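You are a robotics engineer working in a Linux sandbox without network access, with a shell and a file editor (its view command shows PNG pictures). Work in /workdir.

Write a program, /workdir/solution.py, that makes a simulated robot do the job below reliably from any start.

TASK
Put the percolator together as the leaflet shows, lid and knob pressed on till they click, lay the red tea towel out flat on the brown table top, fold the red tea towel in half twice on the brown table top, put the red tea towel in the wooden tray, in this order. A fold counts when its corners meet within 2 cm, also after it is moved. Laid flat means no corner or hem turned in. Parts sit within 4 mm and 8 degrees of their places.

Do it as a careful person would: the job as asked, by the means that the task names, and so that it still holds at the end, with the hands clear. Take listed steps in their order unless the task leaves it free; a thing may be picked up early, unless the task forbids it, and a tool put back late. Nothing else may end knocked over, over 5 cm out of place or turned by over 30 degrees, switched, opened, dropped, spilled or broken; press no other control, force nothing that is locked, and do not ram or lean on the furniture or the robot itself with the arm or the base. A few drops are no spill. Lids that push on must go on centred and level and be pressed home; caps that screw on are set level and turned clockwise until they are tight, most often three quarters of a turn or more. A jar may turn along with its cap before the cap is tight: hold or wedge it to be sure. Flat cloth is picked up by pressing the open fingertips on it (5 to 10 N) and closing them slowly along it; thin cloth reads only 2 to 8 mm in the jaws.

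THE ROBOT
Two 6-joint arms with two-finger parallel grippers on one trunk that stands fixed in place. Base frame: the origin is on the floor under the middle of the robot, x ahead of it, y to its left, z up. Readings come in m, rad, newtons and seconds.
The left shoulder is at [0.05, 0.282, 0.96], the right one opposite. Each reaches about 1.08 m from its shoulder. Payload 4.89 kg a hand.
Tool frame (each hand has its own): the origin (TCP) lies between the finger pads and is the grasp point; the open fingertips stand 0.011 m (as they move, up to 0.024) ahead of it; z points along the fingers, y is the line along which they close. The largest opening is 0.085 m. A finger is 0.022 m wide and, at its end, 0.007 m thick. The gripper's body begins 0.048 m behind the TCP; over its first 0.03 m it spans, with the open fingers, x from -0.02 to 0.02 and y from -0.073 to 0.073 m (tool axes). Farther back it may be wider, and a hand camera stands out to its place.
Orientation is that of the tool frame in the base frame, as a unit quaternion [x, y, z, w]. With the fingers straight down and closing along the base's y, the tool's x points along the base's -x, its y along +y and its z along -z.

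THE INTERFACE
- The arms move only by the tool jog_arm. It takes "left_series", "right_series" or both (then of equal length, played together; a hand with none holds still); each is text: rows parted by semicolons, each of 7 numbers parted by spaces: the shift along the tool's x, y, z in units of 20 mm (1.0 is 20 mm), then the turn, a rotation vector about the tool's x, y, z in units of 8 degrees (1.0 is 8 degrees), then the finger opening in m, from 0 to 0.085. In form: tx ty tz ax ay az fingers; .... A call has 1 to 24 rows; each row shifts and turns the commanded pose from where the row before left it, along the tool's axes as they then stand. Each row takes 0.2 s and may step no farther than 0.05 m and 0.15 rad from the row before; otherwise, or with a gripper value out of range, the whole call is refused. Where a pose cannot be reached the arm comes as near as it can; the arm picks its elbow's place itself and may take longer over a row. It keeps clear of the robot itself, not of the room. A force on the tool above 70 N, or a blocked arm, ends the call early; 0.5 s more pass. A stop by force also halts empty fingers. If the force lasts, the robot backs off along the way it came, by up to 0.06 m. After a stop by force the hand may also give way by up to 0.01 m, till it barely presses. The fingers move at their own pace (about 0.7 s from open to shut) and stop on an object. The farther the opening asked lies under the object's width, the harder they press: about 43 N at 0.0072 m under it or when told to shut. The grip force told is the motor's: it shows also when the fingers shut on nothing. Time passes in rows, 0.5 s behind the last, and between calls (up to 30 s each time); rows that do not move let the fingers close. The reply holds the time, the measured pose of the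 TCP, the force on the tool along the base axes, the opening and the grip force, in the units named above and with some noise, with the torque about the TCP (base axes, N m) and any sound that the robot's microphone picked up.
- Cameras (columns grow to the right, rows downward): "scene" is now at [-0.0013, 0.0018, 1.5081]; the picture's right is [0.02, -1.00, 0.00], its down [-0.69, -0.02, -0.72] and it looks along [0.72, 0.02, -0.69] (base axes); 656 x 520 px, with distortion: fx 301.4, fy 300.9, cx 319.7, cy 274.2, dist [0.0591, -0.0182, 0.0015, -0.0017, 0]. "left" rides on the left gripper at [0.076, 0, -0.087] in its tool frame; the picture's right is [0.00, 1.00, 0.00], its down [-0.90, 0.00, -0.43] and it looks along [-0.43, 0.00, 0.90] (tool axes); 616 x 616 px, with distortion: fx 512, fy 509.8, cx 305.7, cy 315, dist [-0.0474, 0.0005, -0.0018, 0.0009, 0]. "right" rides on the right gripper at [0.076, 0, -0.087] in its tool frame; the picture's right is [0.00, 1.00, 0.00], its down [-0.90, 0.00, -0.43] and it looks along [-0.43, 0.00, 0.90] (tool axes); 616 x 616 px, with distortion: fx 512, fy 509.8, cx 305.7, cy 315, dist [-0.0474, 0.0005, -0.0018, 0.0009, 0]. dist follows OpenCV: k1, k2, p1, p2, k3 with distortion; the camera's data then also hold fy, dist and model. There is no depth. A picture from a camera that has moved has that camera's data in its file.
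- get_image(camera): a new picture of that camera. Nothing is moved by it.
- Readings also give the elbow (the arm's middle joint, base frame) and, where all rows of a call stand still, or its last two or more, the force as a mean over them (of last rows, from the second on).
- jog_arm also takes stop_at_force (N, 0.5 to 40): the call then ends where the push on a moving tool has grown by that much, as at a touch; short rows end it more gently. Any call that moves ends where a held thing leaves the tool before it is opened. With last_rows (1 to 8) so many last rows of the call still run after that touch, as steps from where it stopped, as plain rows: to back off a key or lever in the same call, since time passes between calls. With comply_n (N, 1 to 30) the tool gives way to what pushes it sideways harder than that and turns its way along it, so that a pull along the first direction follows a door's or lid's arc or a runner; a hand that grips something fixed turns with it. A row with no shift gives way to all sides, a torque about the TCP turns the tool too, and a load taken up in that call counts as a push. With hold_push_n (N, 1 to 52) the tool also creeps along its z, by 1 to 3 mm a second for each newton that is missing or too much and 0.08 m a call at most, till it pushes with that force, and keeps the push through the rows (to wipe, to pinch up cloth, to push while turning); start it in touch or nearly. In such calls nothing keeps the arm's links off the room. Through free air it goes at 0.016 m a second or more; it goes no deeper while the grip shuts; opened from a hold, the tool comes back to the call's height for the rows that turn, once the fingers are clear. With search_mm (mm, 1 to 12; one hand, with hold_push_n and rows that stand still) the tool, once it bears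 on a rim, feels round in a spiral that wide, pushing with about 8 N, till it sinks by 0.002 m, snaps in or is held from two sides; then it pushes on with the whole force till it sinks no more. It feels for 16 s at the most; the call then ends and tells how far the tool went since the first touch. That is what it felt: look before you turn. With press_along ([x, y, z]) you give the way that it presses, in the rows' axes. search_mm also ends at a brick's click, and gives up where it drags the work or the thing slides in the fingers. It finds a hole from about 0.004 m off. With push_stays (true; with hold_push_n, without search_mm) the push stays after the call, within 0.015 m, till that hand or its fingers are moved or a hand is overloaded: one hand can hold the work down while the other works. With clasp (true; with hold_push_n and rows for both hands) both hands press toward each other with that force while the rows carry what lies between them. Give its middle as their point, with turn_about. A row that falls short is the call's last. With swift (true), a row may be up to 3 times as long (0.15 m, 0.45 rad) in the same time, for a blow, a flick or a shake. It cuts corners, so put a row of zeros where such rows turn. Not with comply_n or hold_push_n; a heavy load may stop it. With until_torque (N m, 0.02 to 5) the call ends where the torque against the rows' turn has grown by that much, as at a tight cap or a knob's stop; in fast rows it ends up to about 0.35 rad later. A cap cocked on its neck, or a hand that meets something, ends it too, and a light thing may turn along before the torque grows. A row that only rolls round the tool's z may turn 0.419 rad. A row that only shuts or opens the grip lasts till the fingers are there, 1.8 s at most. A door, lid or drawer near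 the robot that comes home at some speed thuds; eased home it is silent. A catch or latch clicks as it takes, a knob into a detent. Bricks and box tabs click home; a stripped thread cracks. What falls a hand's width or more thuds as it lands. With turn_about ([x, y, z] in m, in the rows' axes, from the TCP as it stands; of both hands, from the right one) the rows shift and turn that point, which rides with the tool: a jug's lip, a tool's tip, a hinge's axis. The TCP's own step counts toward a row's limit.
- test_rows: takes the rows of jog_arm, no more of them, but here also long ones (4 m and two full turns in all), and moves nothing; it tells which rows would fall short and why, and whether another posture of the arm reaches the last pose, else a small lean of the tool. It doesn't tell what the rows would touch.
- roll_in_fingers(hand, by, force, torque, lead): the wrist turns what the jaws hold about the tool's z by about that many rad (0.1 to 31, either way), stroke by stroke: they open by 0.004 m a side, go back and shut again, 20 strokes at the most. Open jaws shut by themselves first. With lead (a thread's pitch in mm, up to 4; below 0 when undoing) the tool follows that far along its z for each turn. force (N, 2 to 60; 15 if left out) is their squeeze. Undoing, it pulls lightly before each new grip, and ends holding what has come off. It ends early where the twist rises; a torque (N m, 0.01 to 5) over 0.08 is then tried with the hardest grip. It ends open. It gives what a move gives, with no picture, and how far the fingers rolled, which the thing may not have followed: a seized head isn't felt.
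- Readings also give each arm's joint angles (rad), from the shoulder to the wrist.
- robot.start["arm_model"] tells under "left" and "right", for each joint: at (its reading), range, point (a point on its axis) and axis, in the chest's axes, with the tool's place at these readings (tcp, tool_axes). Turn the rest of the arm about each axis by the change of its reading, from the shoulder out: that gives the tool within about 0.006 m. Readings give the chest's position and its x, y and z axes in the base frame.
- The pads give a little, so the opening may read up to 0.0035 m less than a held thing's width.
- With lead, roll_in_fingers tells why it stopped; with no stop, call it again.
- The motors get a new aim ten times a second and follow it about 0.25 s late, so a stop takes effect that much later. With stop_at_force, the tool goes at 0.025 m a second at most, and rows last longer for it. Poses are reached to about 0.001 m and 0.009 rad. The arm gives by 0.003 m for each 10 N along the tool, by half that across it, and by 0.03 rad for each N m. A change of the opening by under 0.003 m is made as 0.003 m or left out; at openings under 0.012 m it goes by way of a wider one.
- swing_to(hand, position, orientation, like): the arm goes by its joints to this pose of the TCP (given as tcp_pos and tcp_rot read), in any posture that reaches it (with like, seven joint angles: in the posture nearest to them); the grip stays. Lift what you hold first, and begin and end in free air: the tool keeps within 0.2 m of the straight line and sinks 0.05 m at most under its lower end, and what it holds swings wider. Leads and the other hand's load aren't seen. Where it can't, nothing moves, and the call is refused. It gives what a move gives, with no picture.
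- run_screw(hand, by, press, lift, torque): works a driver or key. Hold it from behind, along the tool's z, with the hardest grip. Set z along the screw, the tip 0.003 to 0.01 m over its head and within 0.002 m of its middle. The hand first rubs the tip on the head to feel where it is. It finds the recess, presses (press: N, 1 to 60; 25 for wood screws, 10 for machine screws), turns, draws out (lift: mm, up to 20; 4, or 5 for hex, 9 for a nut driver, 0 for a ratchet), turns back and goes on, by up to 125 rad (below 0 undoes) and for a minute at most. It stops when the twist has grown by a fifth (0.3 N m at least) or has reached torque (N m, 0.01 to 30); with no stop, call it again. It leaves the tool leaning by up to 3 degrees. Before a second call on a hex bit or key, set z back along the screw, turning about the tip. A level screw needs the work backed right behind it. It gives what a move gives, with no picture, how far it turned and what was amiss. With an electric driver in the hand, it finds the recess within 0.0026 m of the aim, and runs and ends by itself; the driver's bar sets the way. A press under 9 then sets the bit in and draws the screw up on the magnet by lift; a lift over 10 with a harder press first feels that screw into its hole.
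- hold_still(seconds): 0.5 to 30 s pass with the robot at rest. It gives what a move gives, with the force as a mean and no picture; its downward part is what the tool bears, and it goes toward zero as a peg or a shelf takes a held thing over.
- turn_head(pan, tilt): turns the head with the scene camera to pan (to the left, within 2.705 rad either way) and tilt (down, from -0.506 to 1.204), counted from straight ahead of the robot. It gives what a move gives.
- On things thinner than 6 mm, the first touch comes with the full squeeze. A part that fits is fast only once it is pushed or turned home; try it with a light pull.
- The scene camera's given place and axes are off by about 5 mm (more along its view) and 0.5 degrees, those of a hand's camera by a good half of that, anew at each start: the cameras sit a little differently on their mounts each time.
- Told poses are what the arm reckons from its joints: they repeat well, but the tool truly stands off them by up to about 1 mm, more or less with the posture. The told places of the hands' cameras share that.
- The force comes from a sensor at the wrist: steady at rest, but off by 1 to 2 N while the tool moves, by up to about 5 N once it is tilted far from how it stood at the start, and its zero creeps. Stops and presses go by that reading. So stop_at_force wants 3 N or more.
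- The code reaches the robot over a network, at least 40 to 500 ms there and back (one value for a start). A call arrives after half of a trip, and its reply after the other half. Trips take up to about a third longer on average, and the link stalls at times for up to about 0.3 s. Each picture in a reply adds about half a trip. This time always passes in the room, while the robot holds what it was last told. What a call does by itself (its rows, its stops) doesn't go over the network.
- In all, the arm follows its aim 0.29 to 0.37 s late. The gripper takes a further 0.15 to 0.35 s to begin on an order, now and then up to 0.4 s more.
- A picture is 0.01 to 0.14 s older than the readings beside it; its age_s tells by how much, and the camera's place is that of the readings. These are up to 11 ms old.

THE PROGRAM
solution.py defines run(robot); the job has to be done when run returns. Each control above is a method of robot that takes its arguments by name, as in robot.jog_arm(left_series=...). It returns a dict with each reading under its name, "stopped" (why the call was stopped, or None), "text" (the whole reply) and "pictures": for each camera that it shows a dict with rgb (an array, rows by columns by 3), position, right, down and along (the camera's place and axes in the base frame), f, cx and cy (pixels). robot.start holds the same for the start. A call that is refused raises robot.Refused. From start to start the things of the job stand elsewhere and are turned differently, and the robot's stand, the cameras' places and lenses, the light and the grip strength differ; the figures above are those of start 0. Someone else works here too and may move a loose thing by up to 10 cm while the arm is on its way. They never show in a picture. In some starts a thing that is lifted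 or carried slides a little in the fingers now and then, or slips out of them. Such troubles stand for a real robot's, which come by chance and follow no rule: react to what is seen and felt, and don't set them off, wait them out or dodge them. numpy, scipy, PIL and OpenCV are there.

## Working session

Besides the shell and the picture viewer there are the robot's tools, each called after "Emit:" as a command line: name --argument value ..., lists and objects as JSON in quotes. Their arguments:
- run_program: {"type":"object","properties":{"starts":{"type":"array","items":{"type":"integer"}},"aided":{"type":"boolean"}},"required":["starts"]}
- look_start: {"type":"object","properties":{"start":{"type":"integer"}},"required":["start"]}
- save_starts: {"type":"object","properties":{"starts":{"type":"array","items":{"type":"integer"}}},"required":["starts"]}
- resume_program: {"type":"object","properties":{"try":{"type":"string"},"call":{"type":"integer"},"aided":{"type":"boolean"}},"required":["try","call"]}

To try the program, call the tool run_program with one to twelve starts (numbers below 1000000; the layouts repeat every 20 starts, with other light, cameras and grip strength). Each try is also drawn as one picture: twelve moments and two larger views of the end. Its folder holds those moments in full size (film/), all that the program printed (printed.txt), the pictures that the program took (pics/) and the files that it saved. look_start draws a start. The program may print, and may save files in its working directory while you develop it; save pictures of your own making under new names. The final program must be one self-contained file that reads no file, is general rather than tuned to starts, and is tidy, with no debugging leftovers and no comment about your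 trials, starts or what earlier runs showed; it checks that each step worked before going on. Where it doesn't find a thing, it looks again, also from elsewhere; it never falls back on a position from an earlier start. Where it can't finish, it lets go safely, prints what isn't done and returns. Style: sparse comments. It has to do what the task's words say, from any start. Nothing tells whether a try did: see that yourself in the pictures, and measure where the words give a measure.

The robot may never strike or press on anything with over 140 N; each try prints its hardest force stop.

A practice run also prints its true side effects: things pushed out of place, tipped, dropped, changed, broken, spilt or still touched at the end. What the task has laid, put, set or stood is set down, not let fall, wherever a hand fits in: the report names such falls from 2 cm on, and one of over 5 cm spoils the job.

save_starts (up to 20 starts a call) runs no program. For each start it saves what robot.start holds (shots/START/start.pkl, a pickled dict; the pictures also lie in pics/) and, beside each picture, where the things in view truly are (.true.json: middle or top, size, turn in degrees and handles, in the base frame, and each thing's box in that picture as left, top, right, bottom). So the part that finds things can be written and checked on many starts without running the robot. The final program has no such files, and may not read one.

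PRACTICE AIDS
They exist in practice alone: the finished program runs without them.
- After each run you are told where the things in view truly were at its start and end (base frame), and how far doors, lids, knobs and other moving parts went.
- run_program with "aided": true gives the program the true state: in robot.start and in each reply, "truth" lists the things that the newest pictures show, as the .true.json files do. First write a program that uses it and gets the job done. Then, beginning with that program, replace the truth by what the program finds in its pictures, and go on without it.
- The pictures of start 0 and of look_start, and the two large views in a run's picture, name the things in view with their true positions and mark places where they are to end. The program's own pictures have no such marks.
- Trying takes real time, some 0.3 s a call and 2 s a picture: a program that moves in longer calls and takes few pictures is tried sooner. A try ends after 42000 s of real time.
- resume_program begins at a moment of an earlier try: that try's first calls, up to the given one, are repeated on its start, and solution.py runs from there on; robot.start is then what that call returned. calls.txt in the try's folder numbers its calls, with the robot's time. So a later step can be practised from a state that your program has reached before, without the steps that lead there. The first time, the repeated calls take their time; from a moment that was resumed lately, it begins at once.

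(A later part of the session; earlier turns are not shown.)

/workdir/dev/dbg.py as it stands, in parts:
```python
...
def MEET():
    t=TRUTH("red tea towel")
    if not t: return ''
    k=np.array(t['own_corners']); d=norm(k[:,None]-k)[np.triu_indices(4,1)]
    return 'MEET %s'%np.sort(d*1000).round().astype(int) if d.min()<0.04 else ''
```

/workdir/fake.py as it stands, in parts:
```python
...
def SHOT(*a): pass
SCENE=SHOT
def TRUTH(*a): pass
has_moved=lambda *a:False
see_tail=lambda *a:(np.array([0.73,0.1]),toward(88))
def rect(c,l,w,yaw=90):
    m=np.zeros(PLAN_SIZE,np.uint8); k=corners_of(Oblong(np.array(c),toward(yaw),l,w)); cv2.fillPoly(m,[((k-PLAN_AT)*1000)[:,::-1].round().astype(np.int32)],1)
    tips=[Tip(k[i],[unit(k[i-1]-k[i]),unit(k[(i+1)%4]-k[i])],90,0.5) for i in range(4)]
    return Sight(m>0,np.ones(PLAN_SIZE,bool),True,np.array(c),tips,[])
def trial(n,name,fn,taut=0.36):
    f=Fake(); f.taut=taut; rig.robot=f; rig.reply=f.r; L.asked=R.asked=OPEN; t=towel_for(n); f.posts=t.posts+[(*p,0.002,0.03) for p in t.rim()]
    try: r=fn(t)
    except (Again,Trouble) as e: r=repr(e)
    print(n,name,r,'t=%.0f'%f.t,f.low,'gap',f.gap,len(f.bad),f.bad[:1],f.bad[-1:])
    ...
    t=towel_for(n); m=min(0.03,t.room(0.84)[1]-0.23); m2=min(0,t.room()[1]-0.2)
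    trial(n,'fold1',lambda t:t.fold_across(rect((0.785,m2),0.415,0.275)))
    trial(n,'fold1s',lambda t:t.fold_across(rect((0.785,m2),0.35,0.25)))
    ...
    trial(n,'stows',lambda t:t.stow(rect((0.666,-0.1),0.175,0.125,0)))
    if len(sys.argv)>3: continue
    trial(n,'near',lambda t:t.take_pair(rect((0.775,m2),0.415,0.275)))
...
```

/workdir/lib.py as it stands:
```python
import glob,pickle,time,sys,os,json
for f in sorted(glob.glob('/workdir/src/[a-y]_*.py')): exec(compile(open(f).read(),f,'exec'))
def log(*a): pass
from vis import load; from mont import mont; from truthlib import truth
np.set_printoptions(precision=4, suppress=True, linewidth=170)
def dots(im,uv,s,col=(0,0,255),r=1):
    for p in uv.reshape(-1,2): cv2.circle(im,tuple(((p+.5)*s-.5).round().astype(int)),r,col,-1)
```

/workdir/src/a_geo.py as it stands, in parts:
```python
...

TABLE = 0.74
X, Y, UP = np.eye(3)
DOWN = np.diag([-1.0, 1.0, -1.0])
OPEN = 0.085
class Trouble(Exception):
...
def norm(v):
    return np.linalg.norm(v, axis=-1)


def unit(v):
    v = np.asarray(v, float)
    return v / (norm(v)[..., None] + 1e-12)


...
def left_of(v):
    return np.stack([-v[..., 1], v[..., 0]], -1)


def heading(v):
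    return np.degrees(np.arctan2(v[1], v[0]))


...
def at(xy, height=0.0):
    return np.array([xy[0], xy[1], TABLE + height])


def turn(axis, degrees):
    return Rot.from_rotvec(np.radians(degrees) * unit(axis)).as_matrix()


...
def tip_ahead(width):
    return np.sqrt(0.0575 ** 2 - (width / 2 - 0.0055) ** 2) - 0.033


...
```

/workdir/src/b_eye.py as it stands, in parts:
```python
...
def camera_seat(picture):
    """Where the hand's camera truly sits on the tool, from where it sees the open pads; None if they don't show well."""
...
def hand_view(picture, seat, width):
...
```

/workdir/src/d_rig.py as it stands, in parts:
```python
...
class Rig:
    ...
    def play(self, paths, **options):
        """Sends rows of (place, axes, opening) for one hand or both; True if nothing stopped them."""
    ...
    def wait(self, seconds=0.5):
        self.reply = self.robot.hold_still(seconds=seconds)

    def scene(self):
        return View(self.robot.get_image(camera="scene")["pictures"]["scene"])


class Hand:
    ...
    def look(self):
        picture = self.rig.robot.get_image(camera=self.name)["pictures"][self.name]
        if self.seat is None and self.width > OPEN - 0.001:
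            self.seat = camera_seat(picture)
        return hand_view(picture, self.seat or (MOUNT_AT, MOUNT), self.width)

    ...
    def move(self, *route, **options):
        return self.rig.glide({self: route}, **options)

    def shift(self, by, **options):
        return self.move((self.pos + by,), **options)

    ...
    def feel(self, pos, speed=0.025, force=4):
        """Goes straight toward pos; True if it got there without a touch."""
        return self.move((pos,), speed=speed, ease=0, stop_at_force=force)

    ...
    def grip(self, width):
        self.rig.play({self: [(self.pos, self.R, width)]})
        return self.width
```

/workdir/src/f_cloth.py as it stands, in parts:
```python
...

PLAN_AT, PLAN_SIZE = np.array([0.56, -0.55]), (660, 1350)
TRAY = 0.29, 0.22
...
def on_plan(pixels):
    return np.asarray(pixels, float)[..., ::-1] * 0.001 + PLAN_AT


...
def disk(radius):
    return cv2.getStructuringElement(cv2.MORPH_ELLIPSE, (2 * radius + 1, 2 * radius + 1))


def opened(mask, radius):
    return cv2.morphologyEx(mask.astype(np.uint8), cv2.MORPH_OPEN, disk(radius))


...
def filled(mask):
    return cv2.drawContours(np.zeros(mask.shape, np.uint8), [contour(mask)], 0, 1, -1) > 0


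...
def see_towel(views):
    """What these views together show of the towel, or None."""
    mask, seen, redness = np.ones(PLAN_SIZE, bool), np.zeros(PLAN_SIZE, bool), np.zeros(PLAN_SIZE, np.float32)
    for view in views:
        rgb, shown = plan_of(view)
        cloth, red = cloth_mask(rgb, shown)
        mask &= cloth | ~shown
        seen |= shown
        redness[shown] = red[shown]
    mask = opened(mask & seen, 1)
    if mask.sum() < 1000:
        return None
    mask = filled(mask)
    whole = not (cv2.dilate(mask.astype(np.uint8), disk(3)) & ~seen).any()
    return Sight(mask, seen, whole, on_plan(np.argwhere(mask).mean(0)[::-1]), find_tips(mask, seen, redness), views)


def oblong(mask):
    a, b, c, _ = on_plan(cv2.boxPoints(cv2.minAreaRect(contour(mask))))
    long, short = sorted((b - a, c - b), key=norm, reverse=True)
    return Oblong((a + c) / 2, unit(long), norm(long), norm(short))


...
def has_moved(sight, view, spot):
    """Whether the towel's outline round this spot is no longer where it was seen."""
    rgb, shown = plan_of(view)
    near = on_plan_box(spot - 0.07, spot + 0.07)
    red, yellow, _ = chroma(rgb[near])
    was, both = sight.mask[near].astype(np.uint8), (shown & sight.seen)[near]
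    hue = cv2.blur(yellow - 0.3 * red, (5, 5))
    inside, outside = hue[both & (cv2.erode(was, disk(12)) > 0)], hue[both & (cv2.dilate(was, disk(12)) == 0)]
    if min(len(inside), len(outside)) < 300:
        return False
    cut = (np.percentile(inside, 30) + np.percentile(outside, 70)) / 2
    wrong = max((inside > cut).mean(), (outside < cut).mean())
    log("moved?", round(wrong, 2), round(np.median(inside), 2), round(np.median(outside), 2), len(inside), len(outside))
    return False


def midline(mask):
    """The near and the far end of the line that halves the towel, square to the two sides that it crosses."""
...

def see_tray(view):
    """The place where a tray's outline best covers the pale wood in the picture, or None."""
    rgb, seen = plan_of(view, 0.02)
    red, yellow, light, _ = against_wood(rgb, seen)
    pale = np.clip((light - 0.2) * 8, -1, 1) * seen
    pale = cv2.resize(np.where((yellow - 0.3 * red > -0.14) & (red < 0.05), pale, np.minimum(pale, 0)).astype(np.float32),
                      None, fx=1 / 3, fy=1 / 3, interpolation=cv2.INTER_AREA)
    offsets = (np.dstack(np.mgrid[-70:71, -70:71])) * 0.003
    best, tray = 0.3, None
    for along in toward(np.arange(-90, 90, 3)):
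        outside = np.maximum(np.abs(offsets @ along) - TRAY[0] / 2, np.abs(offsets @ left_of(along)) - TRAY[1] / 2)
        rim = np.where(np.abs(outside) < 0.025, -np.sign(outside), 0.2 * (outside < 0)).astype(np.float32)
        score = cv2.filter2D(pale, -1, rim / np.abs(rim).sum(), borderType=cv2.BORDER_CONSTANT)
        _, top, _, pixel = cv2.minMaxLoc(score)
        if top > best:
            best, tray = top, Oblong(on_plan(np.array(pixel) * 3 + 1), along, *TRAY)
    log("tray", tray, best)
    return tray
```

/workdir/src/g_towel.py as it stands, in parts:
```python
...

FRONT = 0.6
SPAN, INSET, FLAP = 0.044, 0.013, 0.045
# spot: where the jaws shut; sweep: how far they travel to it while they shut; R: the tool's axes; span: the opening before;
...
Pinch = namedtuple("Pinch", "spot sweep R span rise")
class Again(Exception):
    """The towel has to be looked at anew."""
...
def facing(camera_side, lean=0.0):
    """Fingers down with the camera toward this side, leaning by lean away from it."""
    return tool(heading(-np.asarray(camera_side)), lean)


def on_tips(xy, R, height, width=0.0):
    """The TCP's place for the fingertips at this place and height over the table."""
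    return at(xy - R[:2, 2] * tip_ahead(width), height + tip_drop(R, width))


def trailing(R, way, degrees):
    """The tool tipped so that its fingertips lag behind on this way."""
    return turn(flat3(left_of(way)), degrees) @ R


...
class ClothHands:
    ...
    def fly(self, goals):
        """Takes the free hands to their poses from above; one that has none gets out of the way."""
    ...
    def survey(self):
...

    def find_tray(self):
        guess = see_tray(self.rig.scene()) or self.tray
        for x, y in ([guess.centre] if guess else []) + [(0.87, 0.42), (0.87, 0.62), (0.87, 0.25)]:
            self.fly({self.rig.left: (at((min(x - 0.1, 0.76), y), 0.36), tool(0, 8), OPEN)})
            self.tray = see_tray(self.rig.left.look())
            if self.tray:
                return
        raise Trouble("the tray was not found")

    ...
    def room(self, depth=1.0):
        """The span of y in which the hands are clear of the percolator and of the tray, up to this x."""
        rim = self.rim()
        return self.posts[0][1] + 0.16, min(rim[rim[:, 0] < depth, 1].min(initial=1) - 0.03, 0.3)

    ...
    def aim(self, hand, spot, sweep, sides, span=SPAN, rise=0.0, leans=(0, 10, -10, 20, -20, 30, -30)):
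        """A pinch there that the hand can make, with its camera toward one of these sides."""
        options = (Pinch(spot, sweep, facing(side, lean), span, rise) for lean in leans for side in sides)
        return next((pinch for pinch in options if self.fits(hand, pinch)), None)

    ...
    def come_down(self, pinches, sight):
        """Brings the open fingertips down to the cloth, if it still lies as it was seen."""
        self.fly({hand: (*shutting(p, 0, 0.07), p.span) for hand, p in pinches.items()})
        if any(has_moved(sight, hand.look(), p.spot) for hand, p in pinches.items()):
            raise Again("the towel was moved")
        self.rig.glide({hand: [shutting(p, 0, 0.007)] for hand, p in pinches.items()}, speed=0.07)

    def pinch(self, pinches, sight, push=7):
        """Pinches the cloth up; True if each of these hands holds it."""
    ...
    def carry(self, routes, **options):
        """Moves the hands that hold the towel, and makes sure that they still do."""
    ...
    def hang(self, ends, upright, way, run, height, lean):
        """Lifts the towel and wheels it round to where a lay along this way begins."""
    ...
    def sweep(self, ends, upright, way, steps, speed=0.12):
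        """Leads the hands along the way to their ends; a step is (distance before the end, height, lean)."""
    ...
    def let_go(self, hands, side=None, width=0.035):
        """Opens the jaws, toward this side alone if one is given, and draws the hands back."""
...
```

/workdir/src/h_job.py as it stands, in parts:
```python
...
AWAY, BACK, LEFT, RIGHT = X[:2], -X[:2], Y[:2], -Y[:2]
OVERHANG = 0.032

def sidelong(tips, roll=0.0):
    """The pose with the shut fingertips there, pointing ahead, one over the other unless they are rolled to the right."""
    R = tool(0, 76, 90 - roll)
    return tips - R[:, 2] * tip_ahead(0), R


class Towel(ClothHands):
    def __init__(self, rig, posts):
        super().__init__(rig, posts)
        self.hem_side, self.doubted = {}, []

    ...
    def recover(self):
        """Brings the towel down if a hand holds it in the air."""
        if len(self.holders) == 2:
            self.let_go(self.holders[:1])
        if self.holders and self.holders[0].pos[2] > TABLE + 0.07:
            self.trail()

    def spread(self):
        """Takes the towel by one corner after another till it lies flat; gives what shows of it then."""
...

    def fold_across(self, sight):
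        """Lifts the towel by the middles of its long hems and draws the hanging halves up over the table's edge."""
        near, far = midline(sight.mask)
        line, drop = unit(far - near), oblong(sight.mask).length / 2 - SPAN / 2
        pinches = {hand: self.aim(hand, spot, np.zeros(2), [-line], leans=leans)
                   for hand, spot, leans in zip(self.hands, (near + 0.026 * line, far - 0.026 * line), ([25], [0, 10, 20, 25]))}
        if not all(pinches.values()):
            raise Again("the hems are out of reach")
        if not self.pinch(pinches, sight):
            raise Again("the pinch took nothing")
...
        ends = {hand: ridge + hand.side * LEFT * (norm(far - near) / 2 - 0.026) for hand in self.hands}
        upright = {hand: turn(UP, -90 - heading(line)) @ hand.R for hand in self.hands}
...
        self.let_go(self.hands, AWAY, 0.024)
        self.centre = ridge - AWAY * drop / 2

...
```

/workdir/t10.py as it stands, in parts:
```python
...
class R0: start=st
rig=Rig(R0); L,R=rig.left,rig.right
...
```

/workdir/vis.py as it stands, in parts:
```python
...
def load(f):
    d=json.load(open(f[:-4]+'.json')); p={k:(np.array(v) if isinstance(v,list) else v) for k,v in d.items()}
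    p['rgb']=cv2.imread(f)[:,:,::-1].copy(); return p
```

View /workdir/v/a.png

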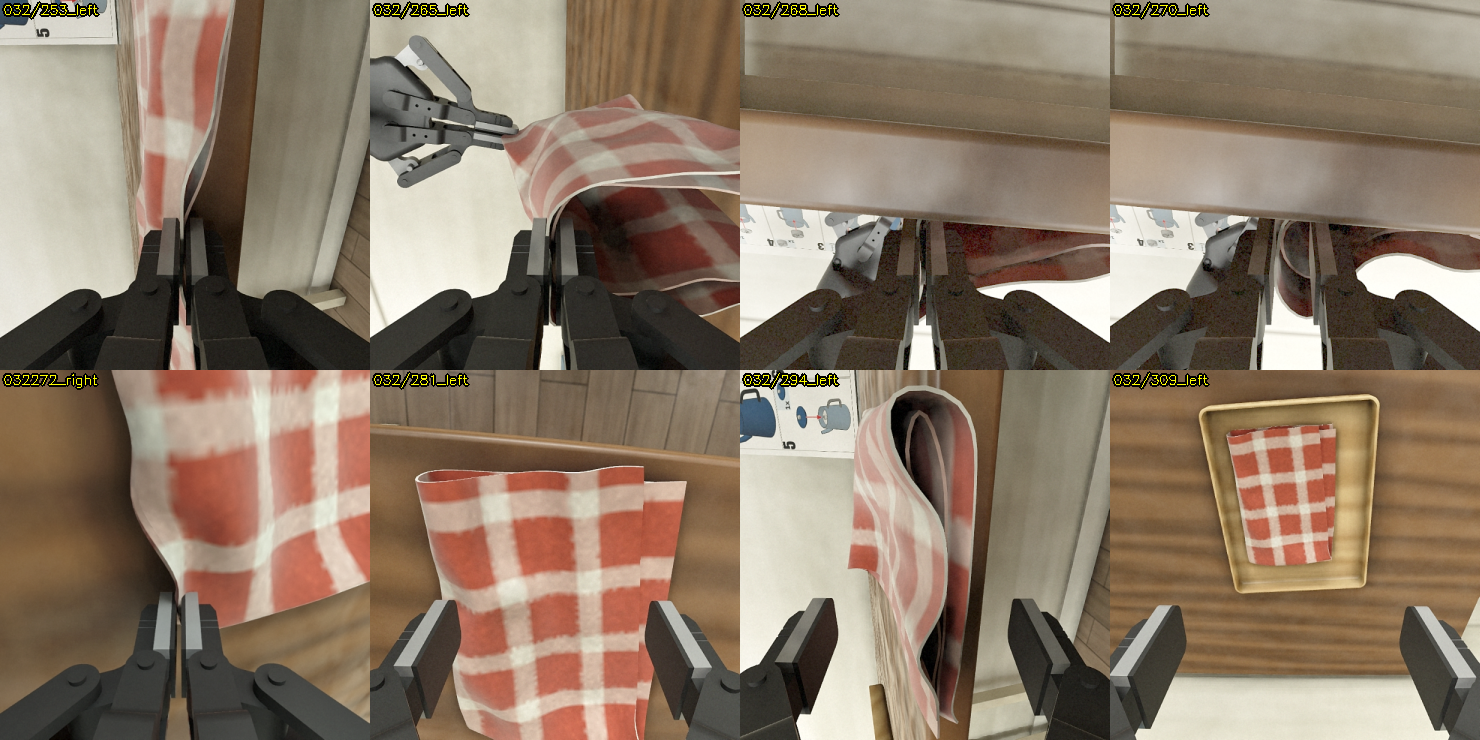

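```bash
cd /workdir && python3 - <<'E'
p='src/f_cloth.py'; s=open(p).read()
s=s.replace('''    mask = opened(mask & seen, 1)
    if mask.sum() < 1000:
        return None
    mask = filled(mask)
    whole = not (cv2.dilate(mask.astype(np.uint8), disk(3)) & ~seen).any()
''','''    mask = opened(mask & seen, 1)
    if mask.sum() < 1000:
        return None
    mask = filled(mask)
    whole = not (cv2.dilate(mask.astype(np.uint8), disk(3)) & ~seen).any()
    seen[0] = False
''')
s=s.replace("PLAN_AT, PLAN_SIZE = np.array([0.56, -0.55]), (660, 1350)","PLAN_AT, PLAN_SIZE = np.array([FRONT + 0.008, -0.55]), (600, 1350)")
s=s.replace('''len(inside), len(outside))
    return False
''','''len(inside), len(outside))
    return wrong > 0.4
''')
s=s.replace('''def see_tray(view):''','''def is_folded(sight, length, width):
    """Whether the outline is a clean oblong of the size that the fold should leave."""
    shape = oblong(sight.mask)
    extra = np.array([shape.length - length, shape.width - width])
    fill = sight.mask.sum() * 1e-6 / shape.length / shape.width
    log("folded?", extra * 1000, fill)
    return sight.whole and -0.022 < extra.min() and extra.max() < 0.018 and fill > 0.87


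def see_tray(view):''')
open(p,'w').write(s)
p='src/a_geo.py'; s=open(p).read()
s=s.replace("TABLE = 0.74\n","TABLE, FRONT = 0.74, 0.6\n"); open(p,'w').write(s)
p='src/g_towel.py'; s=open(p).read()
s=s.replace("FRONT = 0.6\n","")
s=s.replace('''    def find_tray(self):
        guess = see_tray(self.rig.scene()) or self.tray
''','''    def find_tray(self):
        """Notes where the tray stands; gives the view of it."""
        guess = self.tray or see_tray(self.rig.scene())
''').replace('''            self.tray = see_tray(self.rig.left.look())
            if self.tray:
                return
''','''            view = self.rig.left.look()
            self.tray = see_tray(view)
            if self.tray:
                return view
''')
open(p,'w').write(s)

p='src/h_job.py'; s=open(p).read()
s=s.replace("OVERHANG = 0.032","OVERHANG = 0.034")
s=s.replace("self.hem_side, self.doubted = {}, []","self.hem_side, self.doubted, self.length, self.width = {}, [], 0, 0")
i=s.index('    def fold_across(self'); 
new='''    def pinch_up(self, pinches, sight):
        if not all(pinches.values()):
            raise Again("the towel is out of reach")
        for push in (7, 10, 10):
            if self.pinch({hand: p for hand, p in pinches.items() if hand not in self.holders}, sight, push):
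                return
        raise Again("the pinch took nothing")

    def fold_across(self, sight):
        """Lifts the towel by the middles of its long hems and draws the hanging halves up over the table's edge."""
        near, far = midline(sight.mask)
        line, drop = unit(far - near), self.length / 2 - SPAN / 2
        self.pinch_up({hand: self.aim(hand, spot, np.zeros(2), [-line], leans=leans) for hand, spot, leans
                       in zip(self.hands, (near + 0.026 * line, far - 0.026 * line), ([25], [0, 10, 20, 25]))}, sight)
        ridge = np.array([FRONT + 0.025 + drop, min(-0.03, self.room(0.9)[1] - 0.17)])
        ends = {hand: ridge + hand.side * LEFT * (norm(far - near) / 2 - 0.026) for hand in self.hands}
        upright = {hand: turn(UP, -90 - heading(line)) @ hand.R for hand in self.hands}
        self.hang(ends, upright, AWAY, drop + 0.067, drop + 0.035, 15)
        self.sweep(ends, upright, AWAY, [(drop + 0.06, 0.08, 25), (drop - 0.02, 0.035, 25), (0.05, 0.018, 15), (0, 0.008, 10)], 0.1)
        self.let_go(self.hands, AWAY, 0.024)
        self.centre = ridge - AWAY * drop / 2

    def stroke(self, hand, first, last, span, push, **options):
        """Leads the fingertips, pressed on the cloth, from one place and pose to another."""
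        (start, R0), (end, R1) = first, last
        spin = Rot.from_matrix(R1 @ R0.T).as_rotvec()
        shares = np.r_[[0] * 5, np.linspace(0, 1, 4 + int(norm(end - start) / 0.007)), 1]
        axes = Rot.from_rotvec(np.outer(shares, spin)).as_matrix() @ R0
        rows = [(on_tips(start + (end - start) * s, R, 0.007, span), R, span) for s, R in zip(shares, axes)]
        self.rig.play({hand: rows}, hold_push_n=push, **options)
        SHOT("stroked", [hand])

    def bring_to_edge(self, length, width):
        """Checks the fold, then draws the towel along till its hems stand out over the table's edge; gives what shows of it."""
        hand, sight = self.rig.left, self.survey()
        if not is_folded(sight, length, width):
            raise Again("the fold is not true")
        depth = norm(np.subtract(*midline(sight.mask)))
        for _ in range(4):
            near, crease = midline(sight.mask)
            line = unit(crease - near)
            hems = crease - depth * line
            log("edge?", hems, heading(line))
            if abs(hems[0] - FRONT + OVERHANG) < 0.008 and abs(heading(line)) < 3:
                return sight
            first, last = hems + 0.052 * line, np.array([FRONT - OVERHANG + 0.05, np.clip(hems[1], -0.12, 0.02)])
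            try:
                self.come_down({hand: Pinch(first, np.zeros(2), facing(-line), 0.075, 0)}, sight)
                self.stroke(hand, (first, facing(-line)), (last, facing(BACK)), 0.075, 4)
                hand.shift(UP * 0.05, speed=0.08)
                self.centre = sight.centre + last - first
            except Again as why:
                log("AGAIN", why)
            sight = self.survey()
        raise Again("the hems don't come to the edge")

    def take_hems(self, y):
        """Takes all the layers by their faces, where they stand out over the table's edge."""
        hand = self.rig.left
        pos, R = sidelong(at((FRONT - 0.004, y), 0.004))
        self.fly({hand: (pos + [-0.04, 0, 0.06], R, 0.07)})
        hand.move((pos - X * 0.04,), speed=0.1)
        hand.feel(pos)
        SHOT("round", [hand])
        for width in (0.03, 0):
            hand.grip(width)
        SHOT("gripped", [hand])
        self.holders = [hand]
        if hand.width < 0.001:
            raise Again("the hems were missed")

    def fold_lengthwise(self, sight):
        """Lifts the doubled towel by the middles of its hems and of its crease, trails the halves down and strokes them smooth."""
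        (left, right), (near, crease) = self.hands, midline(sight.mask)
        line, drop = unit(crease - near), self.width / 2 - SPAN / 2
        spot = crease - 0.011 * line
        self.take_hems(near[1] + line[1] * (FRONT - 0.015 - near[0]))
        self.pinch_up({right: self.aim(right, spot, np.zeros(2), [-line], leans=[0])}, sight)
        x, gap, crest = FRONT + 0.045, norm(spot - (left.pos + left.R[:, 2] * tip_ahead(0))[:2]), -0.135
        routes = {hand: [(hand.pos + UP * 0.03,)] for hand in self.hands}
        for back, height, lean, roll in ((0.26, drop + 0.03, 15, 0), (0.25, drop + 0.008, 20, 0), (0.14, drop - 0.03, 25, 10),
                                         (0.03, 0.028, 30, 45), (0, 0.008, 25, 75)):
            R = facing(BACK)
            routes[left].append(sidelong(at((x, crest + back - 0.0001 * roll), height + 0.009), roll))
            routes[right].append((on_tips((x + gap, crest + back), trailing(R, RIGHT, lean), height), trailing(R, RIGHT, lean)))
        for part in (slice(2), slice(2, None)):
            if not self.carry({hand: route[part] for hand, route in routes.items()}, speed=0.1):
                raise Again("the way was blocked")
            self.rig.wait()
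            SHOT("trailed", [right])
        self.let_go([right], RIGHT, 0.024)
        R, first = facing(LEFT, 20), np.array([x - 0.004, crest + 0.035])
        self.fly({right: (on_tips(first + LEFT * 0.015, R, 0.06), R, 0)})
        right.move((on_tips(first, R, 0.007),), speed=0.06)
        self.stroke(right, (first, R), (first + LEFT * (drop - 0.065), R), 0, 3, push_stays=True)
        self.let_go([left], width=0.014)
        right.shift(UP * 0.05, speed=0.06)
        self.centre = np.array([x + gap / 2, crest + drop / 2])

    def stow(self, sight):
        """Takes the folded towel by the end where its corners meet and lays it in the tray."""
        hand, drop, aside = self.rig.left, self.length / 2 - 0.03, 0.012
        way = -self.tray.along * np.sign(self.tray.along[0])
        self.take_hems(midline(sight.mask)[0][1] + aside)
        self.carry({hand: [(hand.pos + [0.005, 0, 0.04],), (hand.pos + [0.08, 0, 0.17], trailing(facing(RIGHT), BACK, 50)),
                           (hand.pos + [0.13, 0, drop + 0.06], trailing(facing(RIGHT), BACK, 30))]}, speed=0.1)
        ends, upright = {hand: self.tray.centre + way * (drop / 2 - 0.028) - left_of(way) * aside}, {hand: facing(left_of(way))}
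        self.hang(ends, upright, way, drop + 0.005, drop + 0.06, 30)
        self.sweep(ends, upright, way, [(drop + 0.005, drop + 0.01, 30), (0.5 * drop, 0.6 * drop, 30), (0.03, 0.045, 25), (0, 0.016, 20)], 0.08)
        self.let_go([hand], width=0.025)
        self.centre = self.tray.centre

    def is_stowed(self):
        sight = see_towel([self.find_tray()])
        if sight is None:
            return False
        points = on_plan(np.argwhere(sight.mask)[:, ::-1]) - self.tray.centre
        reach = np.abs(points @ np.array([self.tray.along, left_of(self.tray.along)]).T).max(0)
        log("stowed?", reach, TRUTH("red tea towel"), MEET())
        return is_folded(sight, self.length / 2, self.width / 2) and (reach < np.array(TRAY) / 2).all()

    def put_down(self):
        self.recover()
        self.let_go(self.holders)

    def run(self):
        for _ in range(4):
            try:
                self.put_down()
                self.find_tray()
                sight = self.spread()
                _, _, self.length, self.width = oblong(sight.mask)
                self.fold_across(sight)
                self.fold_lengthwise(self.bring_to_edge(self.width, self.length / 2))
                self.find_tray()
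                self.stow(self.bring_to_edge(self.length / 2, self.width / 2))
                if self.is_stowed():
                    return
            except Again as why:
                log("AGAIN (whole)", why)
        raise Trouble("the towel does not lie folded in the tray")
'''
s=s[:i]+new
open(p,'w').write(s)
p='fake.py'; s=open(p).read()
i=s.index("    trial(n,'fold1',"); j=s.index("    if len(sys.argv)>3")
s=s[:i]+'''    def sized(l,w,fn):
        def f(t): t.length,t.width=l,w; return fn(t)
        return f
    trial(n,'fold1',sized(0.42,0.278,lambda t:t.fold_across(rect((0.785,m2),0.415,0.275))))
    trial(n,'fold1s',sized(0.35,0.25,lambda t:t.fold_across(rect((0.785,m2),0.35,0.25))))
    trial(n,'fold1r',sized(0.42,0.278,lambda t:t.fold_across(rect((0.797,0.005),0.415,0.275))))
    y=min(-0.03,t.room(0.9)[1]-0.17)
    def edge(t):
        ss=[rect((0.735,y),0.275,0.2075,87),rect((0.67,y),0.275,0.2075,90)]; t.survey=lambda:ss.pop(0); return bool(t.bring_to_edge(0.275,0.2075))
    trial(n,'tug',edge)
    trial(n,'fold2',sized(0.42,0.278,lambda t:t.fold_lengthwise(rect((0.67,y),0.275,0.2075,88))))
    trial(n,'fold2s',sized(0.35,0.25,lambda t:t.fold_lengthwise(rect((0.653,y),0.25,0.175,92))))
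    trial(n,'stow',sized(0.42,0.278,lambda t:t.stow(rect((0.67,-0.08),0.21,0.137,0))))
    trial(n,'stows',sized(0.35,0.25,lambda t:t.stow(rect((0.653,-0.08),0.175,0.125,0))))
'''+s[j:]
s=s.replace("def TRUTH(*a): pass","def TRUTH(*a): pass\nMEET=TRUTH")
open(p,'w').write(s)
E
python3 fake.py 15 16 9 19; python3 - <<'E'
import os; os.chdir('/workdir')
exec(open('lib.py').read())
log=print
seats={c:camera_seat(load('runs/010_start55/pics/000_%s.png'%c)) for c in('left','right')}
for run,a,b,sz in(('032',207,208,(.42,.278)),('032',233,234,(.278,.2115)),('029',233,234,(.278,.2115)),('032',243,244,None),('032',278,279,(.2115,.139)),('028',263,264,(.2115,.139)),('032',287,288,None)):
    vs=[hand_view(load('runs/%s_start55/pics/%d_%s.png'%(run,n,c)),seats[c],OPEN) for n,c in((a,'left'),(b,'right'))]
    s=see_towel(vs); m=midline(s.mask); print(run,a,m,heading(m[1]-m[0]),s.whole,sz and is_folded(s,*sz),[t.at for t in s.tips])
v=hand_view(load('runs/032_start55/pics/309_left.png'),seats['left'],OPEN); tr=see_tray(v); s=see_towel([v]); print(oblong(s.mask),is_folded(s,.2115,.139))
E
```

```text
15 fold1 None t=24 (0.104, 'left', [0.704, 0.096, 0.794], 99) gap (0.088, 48, 36, 4) 0 [] []
15 fold1s None t=23 (0.113, 'left', [0.794, 0.082, 0.772], 95) gap (0.065, 48, 36, 4) 0 [] []
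15 fold1r None t=24 (0.106, 'left', [0.812, 0.093, 0.775], 95) gap (0.037, 47, 36, 4) 0 [] []
15 tug True t=11 (0.247, 'left', [0.655, 0.108, 0.974], 178) gap (0.335, 48, 5, 3) 0 [] []
15 fold2 None t=49 (0.043, 'right', [0.812, -0.179, 0.818], -180) gap (0.018, 4, 8, 39) 0 [] []
15 fold2s None t=48 (0.064, 'right', [0.779, -0.179, 0.818], -180) gap (0.018, 4, 8, 39) 0 [] []
15 stow None t=28 (0.026, 'left', [0.731, 0.439, 0.781], -86) gap (0.217, 19, 5, 14) 0 [] []
15 stows None t=27 (0.037, 'left', [0.749, 0.44, 0.781], -86) gap (0.229, 20, 5, 14) 0 [] []
16 fold1 None t=24 (0.03, 'left', [0.829, 0.093, 0.772], 95) gap (0.082, 48, 36, 4) 0 [] []
16 fold1s None t=23 (0.03, 'left', [0.791, 0.082, 0.772], 95) gap (0.063, 48, 36, 4) 0 [] []
16 fold1r None t=24 (0.03, 'left', [0.829, 0.093, 0.772], 95) gap (0.037, 47, 36, 4) 0 [] []
16 tug True t=11 (0.195, 'left', [0.683, -0.027, 0.762], 177) gap (0.335, 48, 5, 3) 0 [] []
16 fold2 None t=49 (0.043, 'right', [0.812, -0.179, 0.818], -180) gap (0.018, 4, 8, 39) 0 [] []
16 fold2s None t=48 (0.064, 'right', [0.779, -0.179, 0.818], -180) gap (0.018, 4, 8, 39) 0 [] []
16 stow None t=28 (0.026, 'left', [0.826, 0.343, 0.781], -64) gap (0.217, 19, 5, 14) 0 [] []
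16 stows None t=27 (0.037, 'left', [0.841, 0.351, 0.781], -64) gap (0.229, 20, 5, 14) 0 [] []
9 fold1 None t=24 (0.032, 'left', [0.826, 0.093, 0.772], 95) gap (0.082, 48, 36, 4) 0 [] []
9 fold1s None t=23 (0.035, 'left', [0.794, 0.082, 0.772], 95) gap (0.064, 48, 36, 4) 0 [] []
9 fold1r None t=24 (0.032, 'left', [0.826, 0.093, 0.772], 95) gap (0.037, 47, 36, 4) 0 [] []
9 tug True t=11 (0.178, 'left', [0.683, -0.027, 0.762], 177) gap (0.335, 48, 5, 3) 0 [] []
9 fold2 None t=49 (0.043, 'right', [0.812, -0.179, 0.818], -180) gap (0.018, 4, 8, 39) 0 [] []
9 fold2s None t=48 (0.064, 'right', [0.779, -0.179, 0.818], -180) gap (0.018, 4, 8, 39) 0 [] []
9 stow None t=27 (0.026, 'left', [0.797, 0.344, 0.781], -89) gap (0.217, 19, 5, 14) 0 [] []
9 stows None t=26 (0.037, 'left', [0.814, 0.344, 0.781], -89) gap (0.229, 20, 5, 14) 0 [] []
19 fold1 None t=24 (0.142, 'right', [0.817, -0.141, 0.774], 92) gap (0.088, 48, 36, 4) 0 [] []
19 fold1s None t=23 (0.158, 'right', [0.794, -0.128, 0.772], 92) gap (0.065, 48, 36, 4) 0 [] []
19 fold1r None t=24 (0.153, 'left', [0.78, 0.093, 0.782], 96) gap (0.037, 47, 36, 4) 0 [] []
19 tug True t=11 (0.262, 'left', [0.683, -0.027, 0.762], 177) gap (0.335, 48, 5, 3) 0 [] []
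19 fold2 None t=49 (0.043, 'right', [0.812, -0.179, 0.818], -180) gap (0.018, 4, 8, 39) 0 [] []
19 fold2s None t=48 (0.064, 'right', [0.779, -0.179, 0.818], -180) gap (0.018, 4, 8, 39) 0 [] []
19 stow None t=29 (0.026, 'left', [0.83, 0.513, 0.781], -69) gap (0.217, 19, 5, 14) 0 [] []
19 stows None t=28 (0.037, 'left', [0.846, 0.519, 0.781], -69) gap (0.229, 20, 5, 14) 0 [] []
folded? [ 3.0574 -0.0459] 0.9520410211947429
032 207 [array([0.6635, 0.0004]), array([0.9344, 0.0051])] 0.9954526743513039 True True [array([0.9232, 0.2119]), array([0.6564, 0.2142]), array([ 0.663 , -0.1995]), array([ 0.9403, -0.2041])]
folded? [1.0631 2.9527] 0.9655476893900806
032 233 [array([ 0.6207, -0.0256]), array([ 0.8291, -0.0265])] -0.24459283068172885 True True [array([ 0.8336, -0.164 ]), array([ 0.6274, -0.165 ]), array([0.8337, 0.1119]), array([0.6254, 0.1147])]
folded? [5.8017 6.5614] 0.9597132593722421
029 233 [array([0.6752, 0.0061]), array([ 0.888 , -0.0312])] -9.944099749383794 True True [array([ 0.8645, -0.1671]), array([0.9122, 0.1   ]), array([ 0.6562, -0.1327]), array([0.7001, 0.1334]), array([0.7206, 0.1437])]
032 243 [array([ 0.6075, -0.0254]), array([ 0.7774, -0.0258])] -0.13855476910145492 True None [array([ 0.7823, -0.1609]), array([0.7799, 0.1129])]
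folded? [9.8182 6.5285] 0.9320014401884975
032 278 [array([ 0.6133, -0.0982]), array([ 0.8284, -0.078 ])] 5.349282481650876 True True [array([ 0.6198, -0.1644]), array([ 0.8261, -0.1473]), array([ 0.8251, -0.0256])]
folded? [-1.4316  6.8402] 0.970446460434977
028 263 [array([0.6479, 0.0379]), array([0.7933, 0.037 ])] -0.37118384107295926 True True [array([0.6497, 0.1375]), array([ 0.7922, -0.0674]), array([ 0.6523, -0.0638]), array([0.7926, 0.1389])]
032 287 [array([ 0.6075, -0.098 ]), array([ 0.785 , -0.0964])] 0.5075546351535438 True None [array([ 0.7813, -0.1615]), array([ 0.7868, -0.0415])]
tray Oblong(centre=array([0.813, 0.423]), along=array([0.9945, 0.1045]), length=0.29, width=0.22) 0.4001457989215851
folded? [11.9255  8.2636] 0.9609321968870923
Oblong(centre=array([0.8024, 0.4197]), along=array([0.9973, 0.0737]), length=np.float64(0.2234254522905751), width=np.float64(0.14726355096653274)) True
```

```bash
cd /workdir; ls; wc -l src/*.py dev/*.py; cat mk.sh
```

```text
dev
fake.py
last.sh
lg.sh
lib.py
mk.sh
mont.py
pics
pics.py
res.py
runs
shots
solution.py
src
src_old5
src_old7
src_old8
start0
t1.py
t10.py
t11.py
t12.py
t13.py
t14.py
t2.py
t3.py
t4.py
t5.py
t6.py
t7.py
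t8.py
t9.py
tp.py
truthlib.py
v
vis.py
    95 src/a_geo.py
   131 src/b_eye.py
    94 src/c_parts.py
   135 src/d_rig.py
   290 src/e_pot.py
   222 src/f_cloth.py
   234 src/g_towel.py
   319 src/h_job.py
    66 dev/base.py
    97 dev/cv.py
    35 dev/dbg.py
    16 dev/e1.py
    18 dev/e2.py
    43 dev/e3.py
    26 dev/e4.py
    64 dev/e5.py
    17 dev/e6.py
    63 dev/fit.py
    25 dev/kin.py
     4 dev/r1.py
     7 dev/r2.py
    14 dev/r3.py
     8 dev/x1.py
    65 dev/x2.py
    77 dev/x3.py
     8 dev/x4.py
   136 dev/x5.py
   111 dev/xlib.py
  2420 total
#!/bin/bash
cat "$@" > /workdir/solution.py
```

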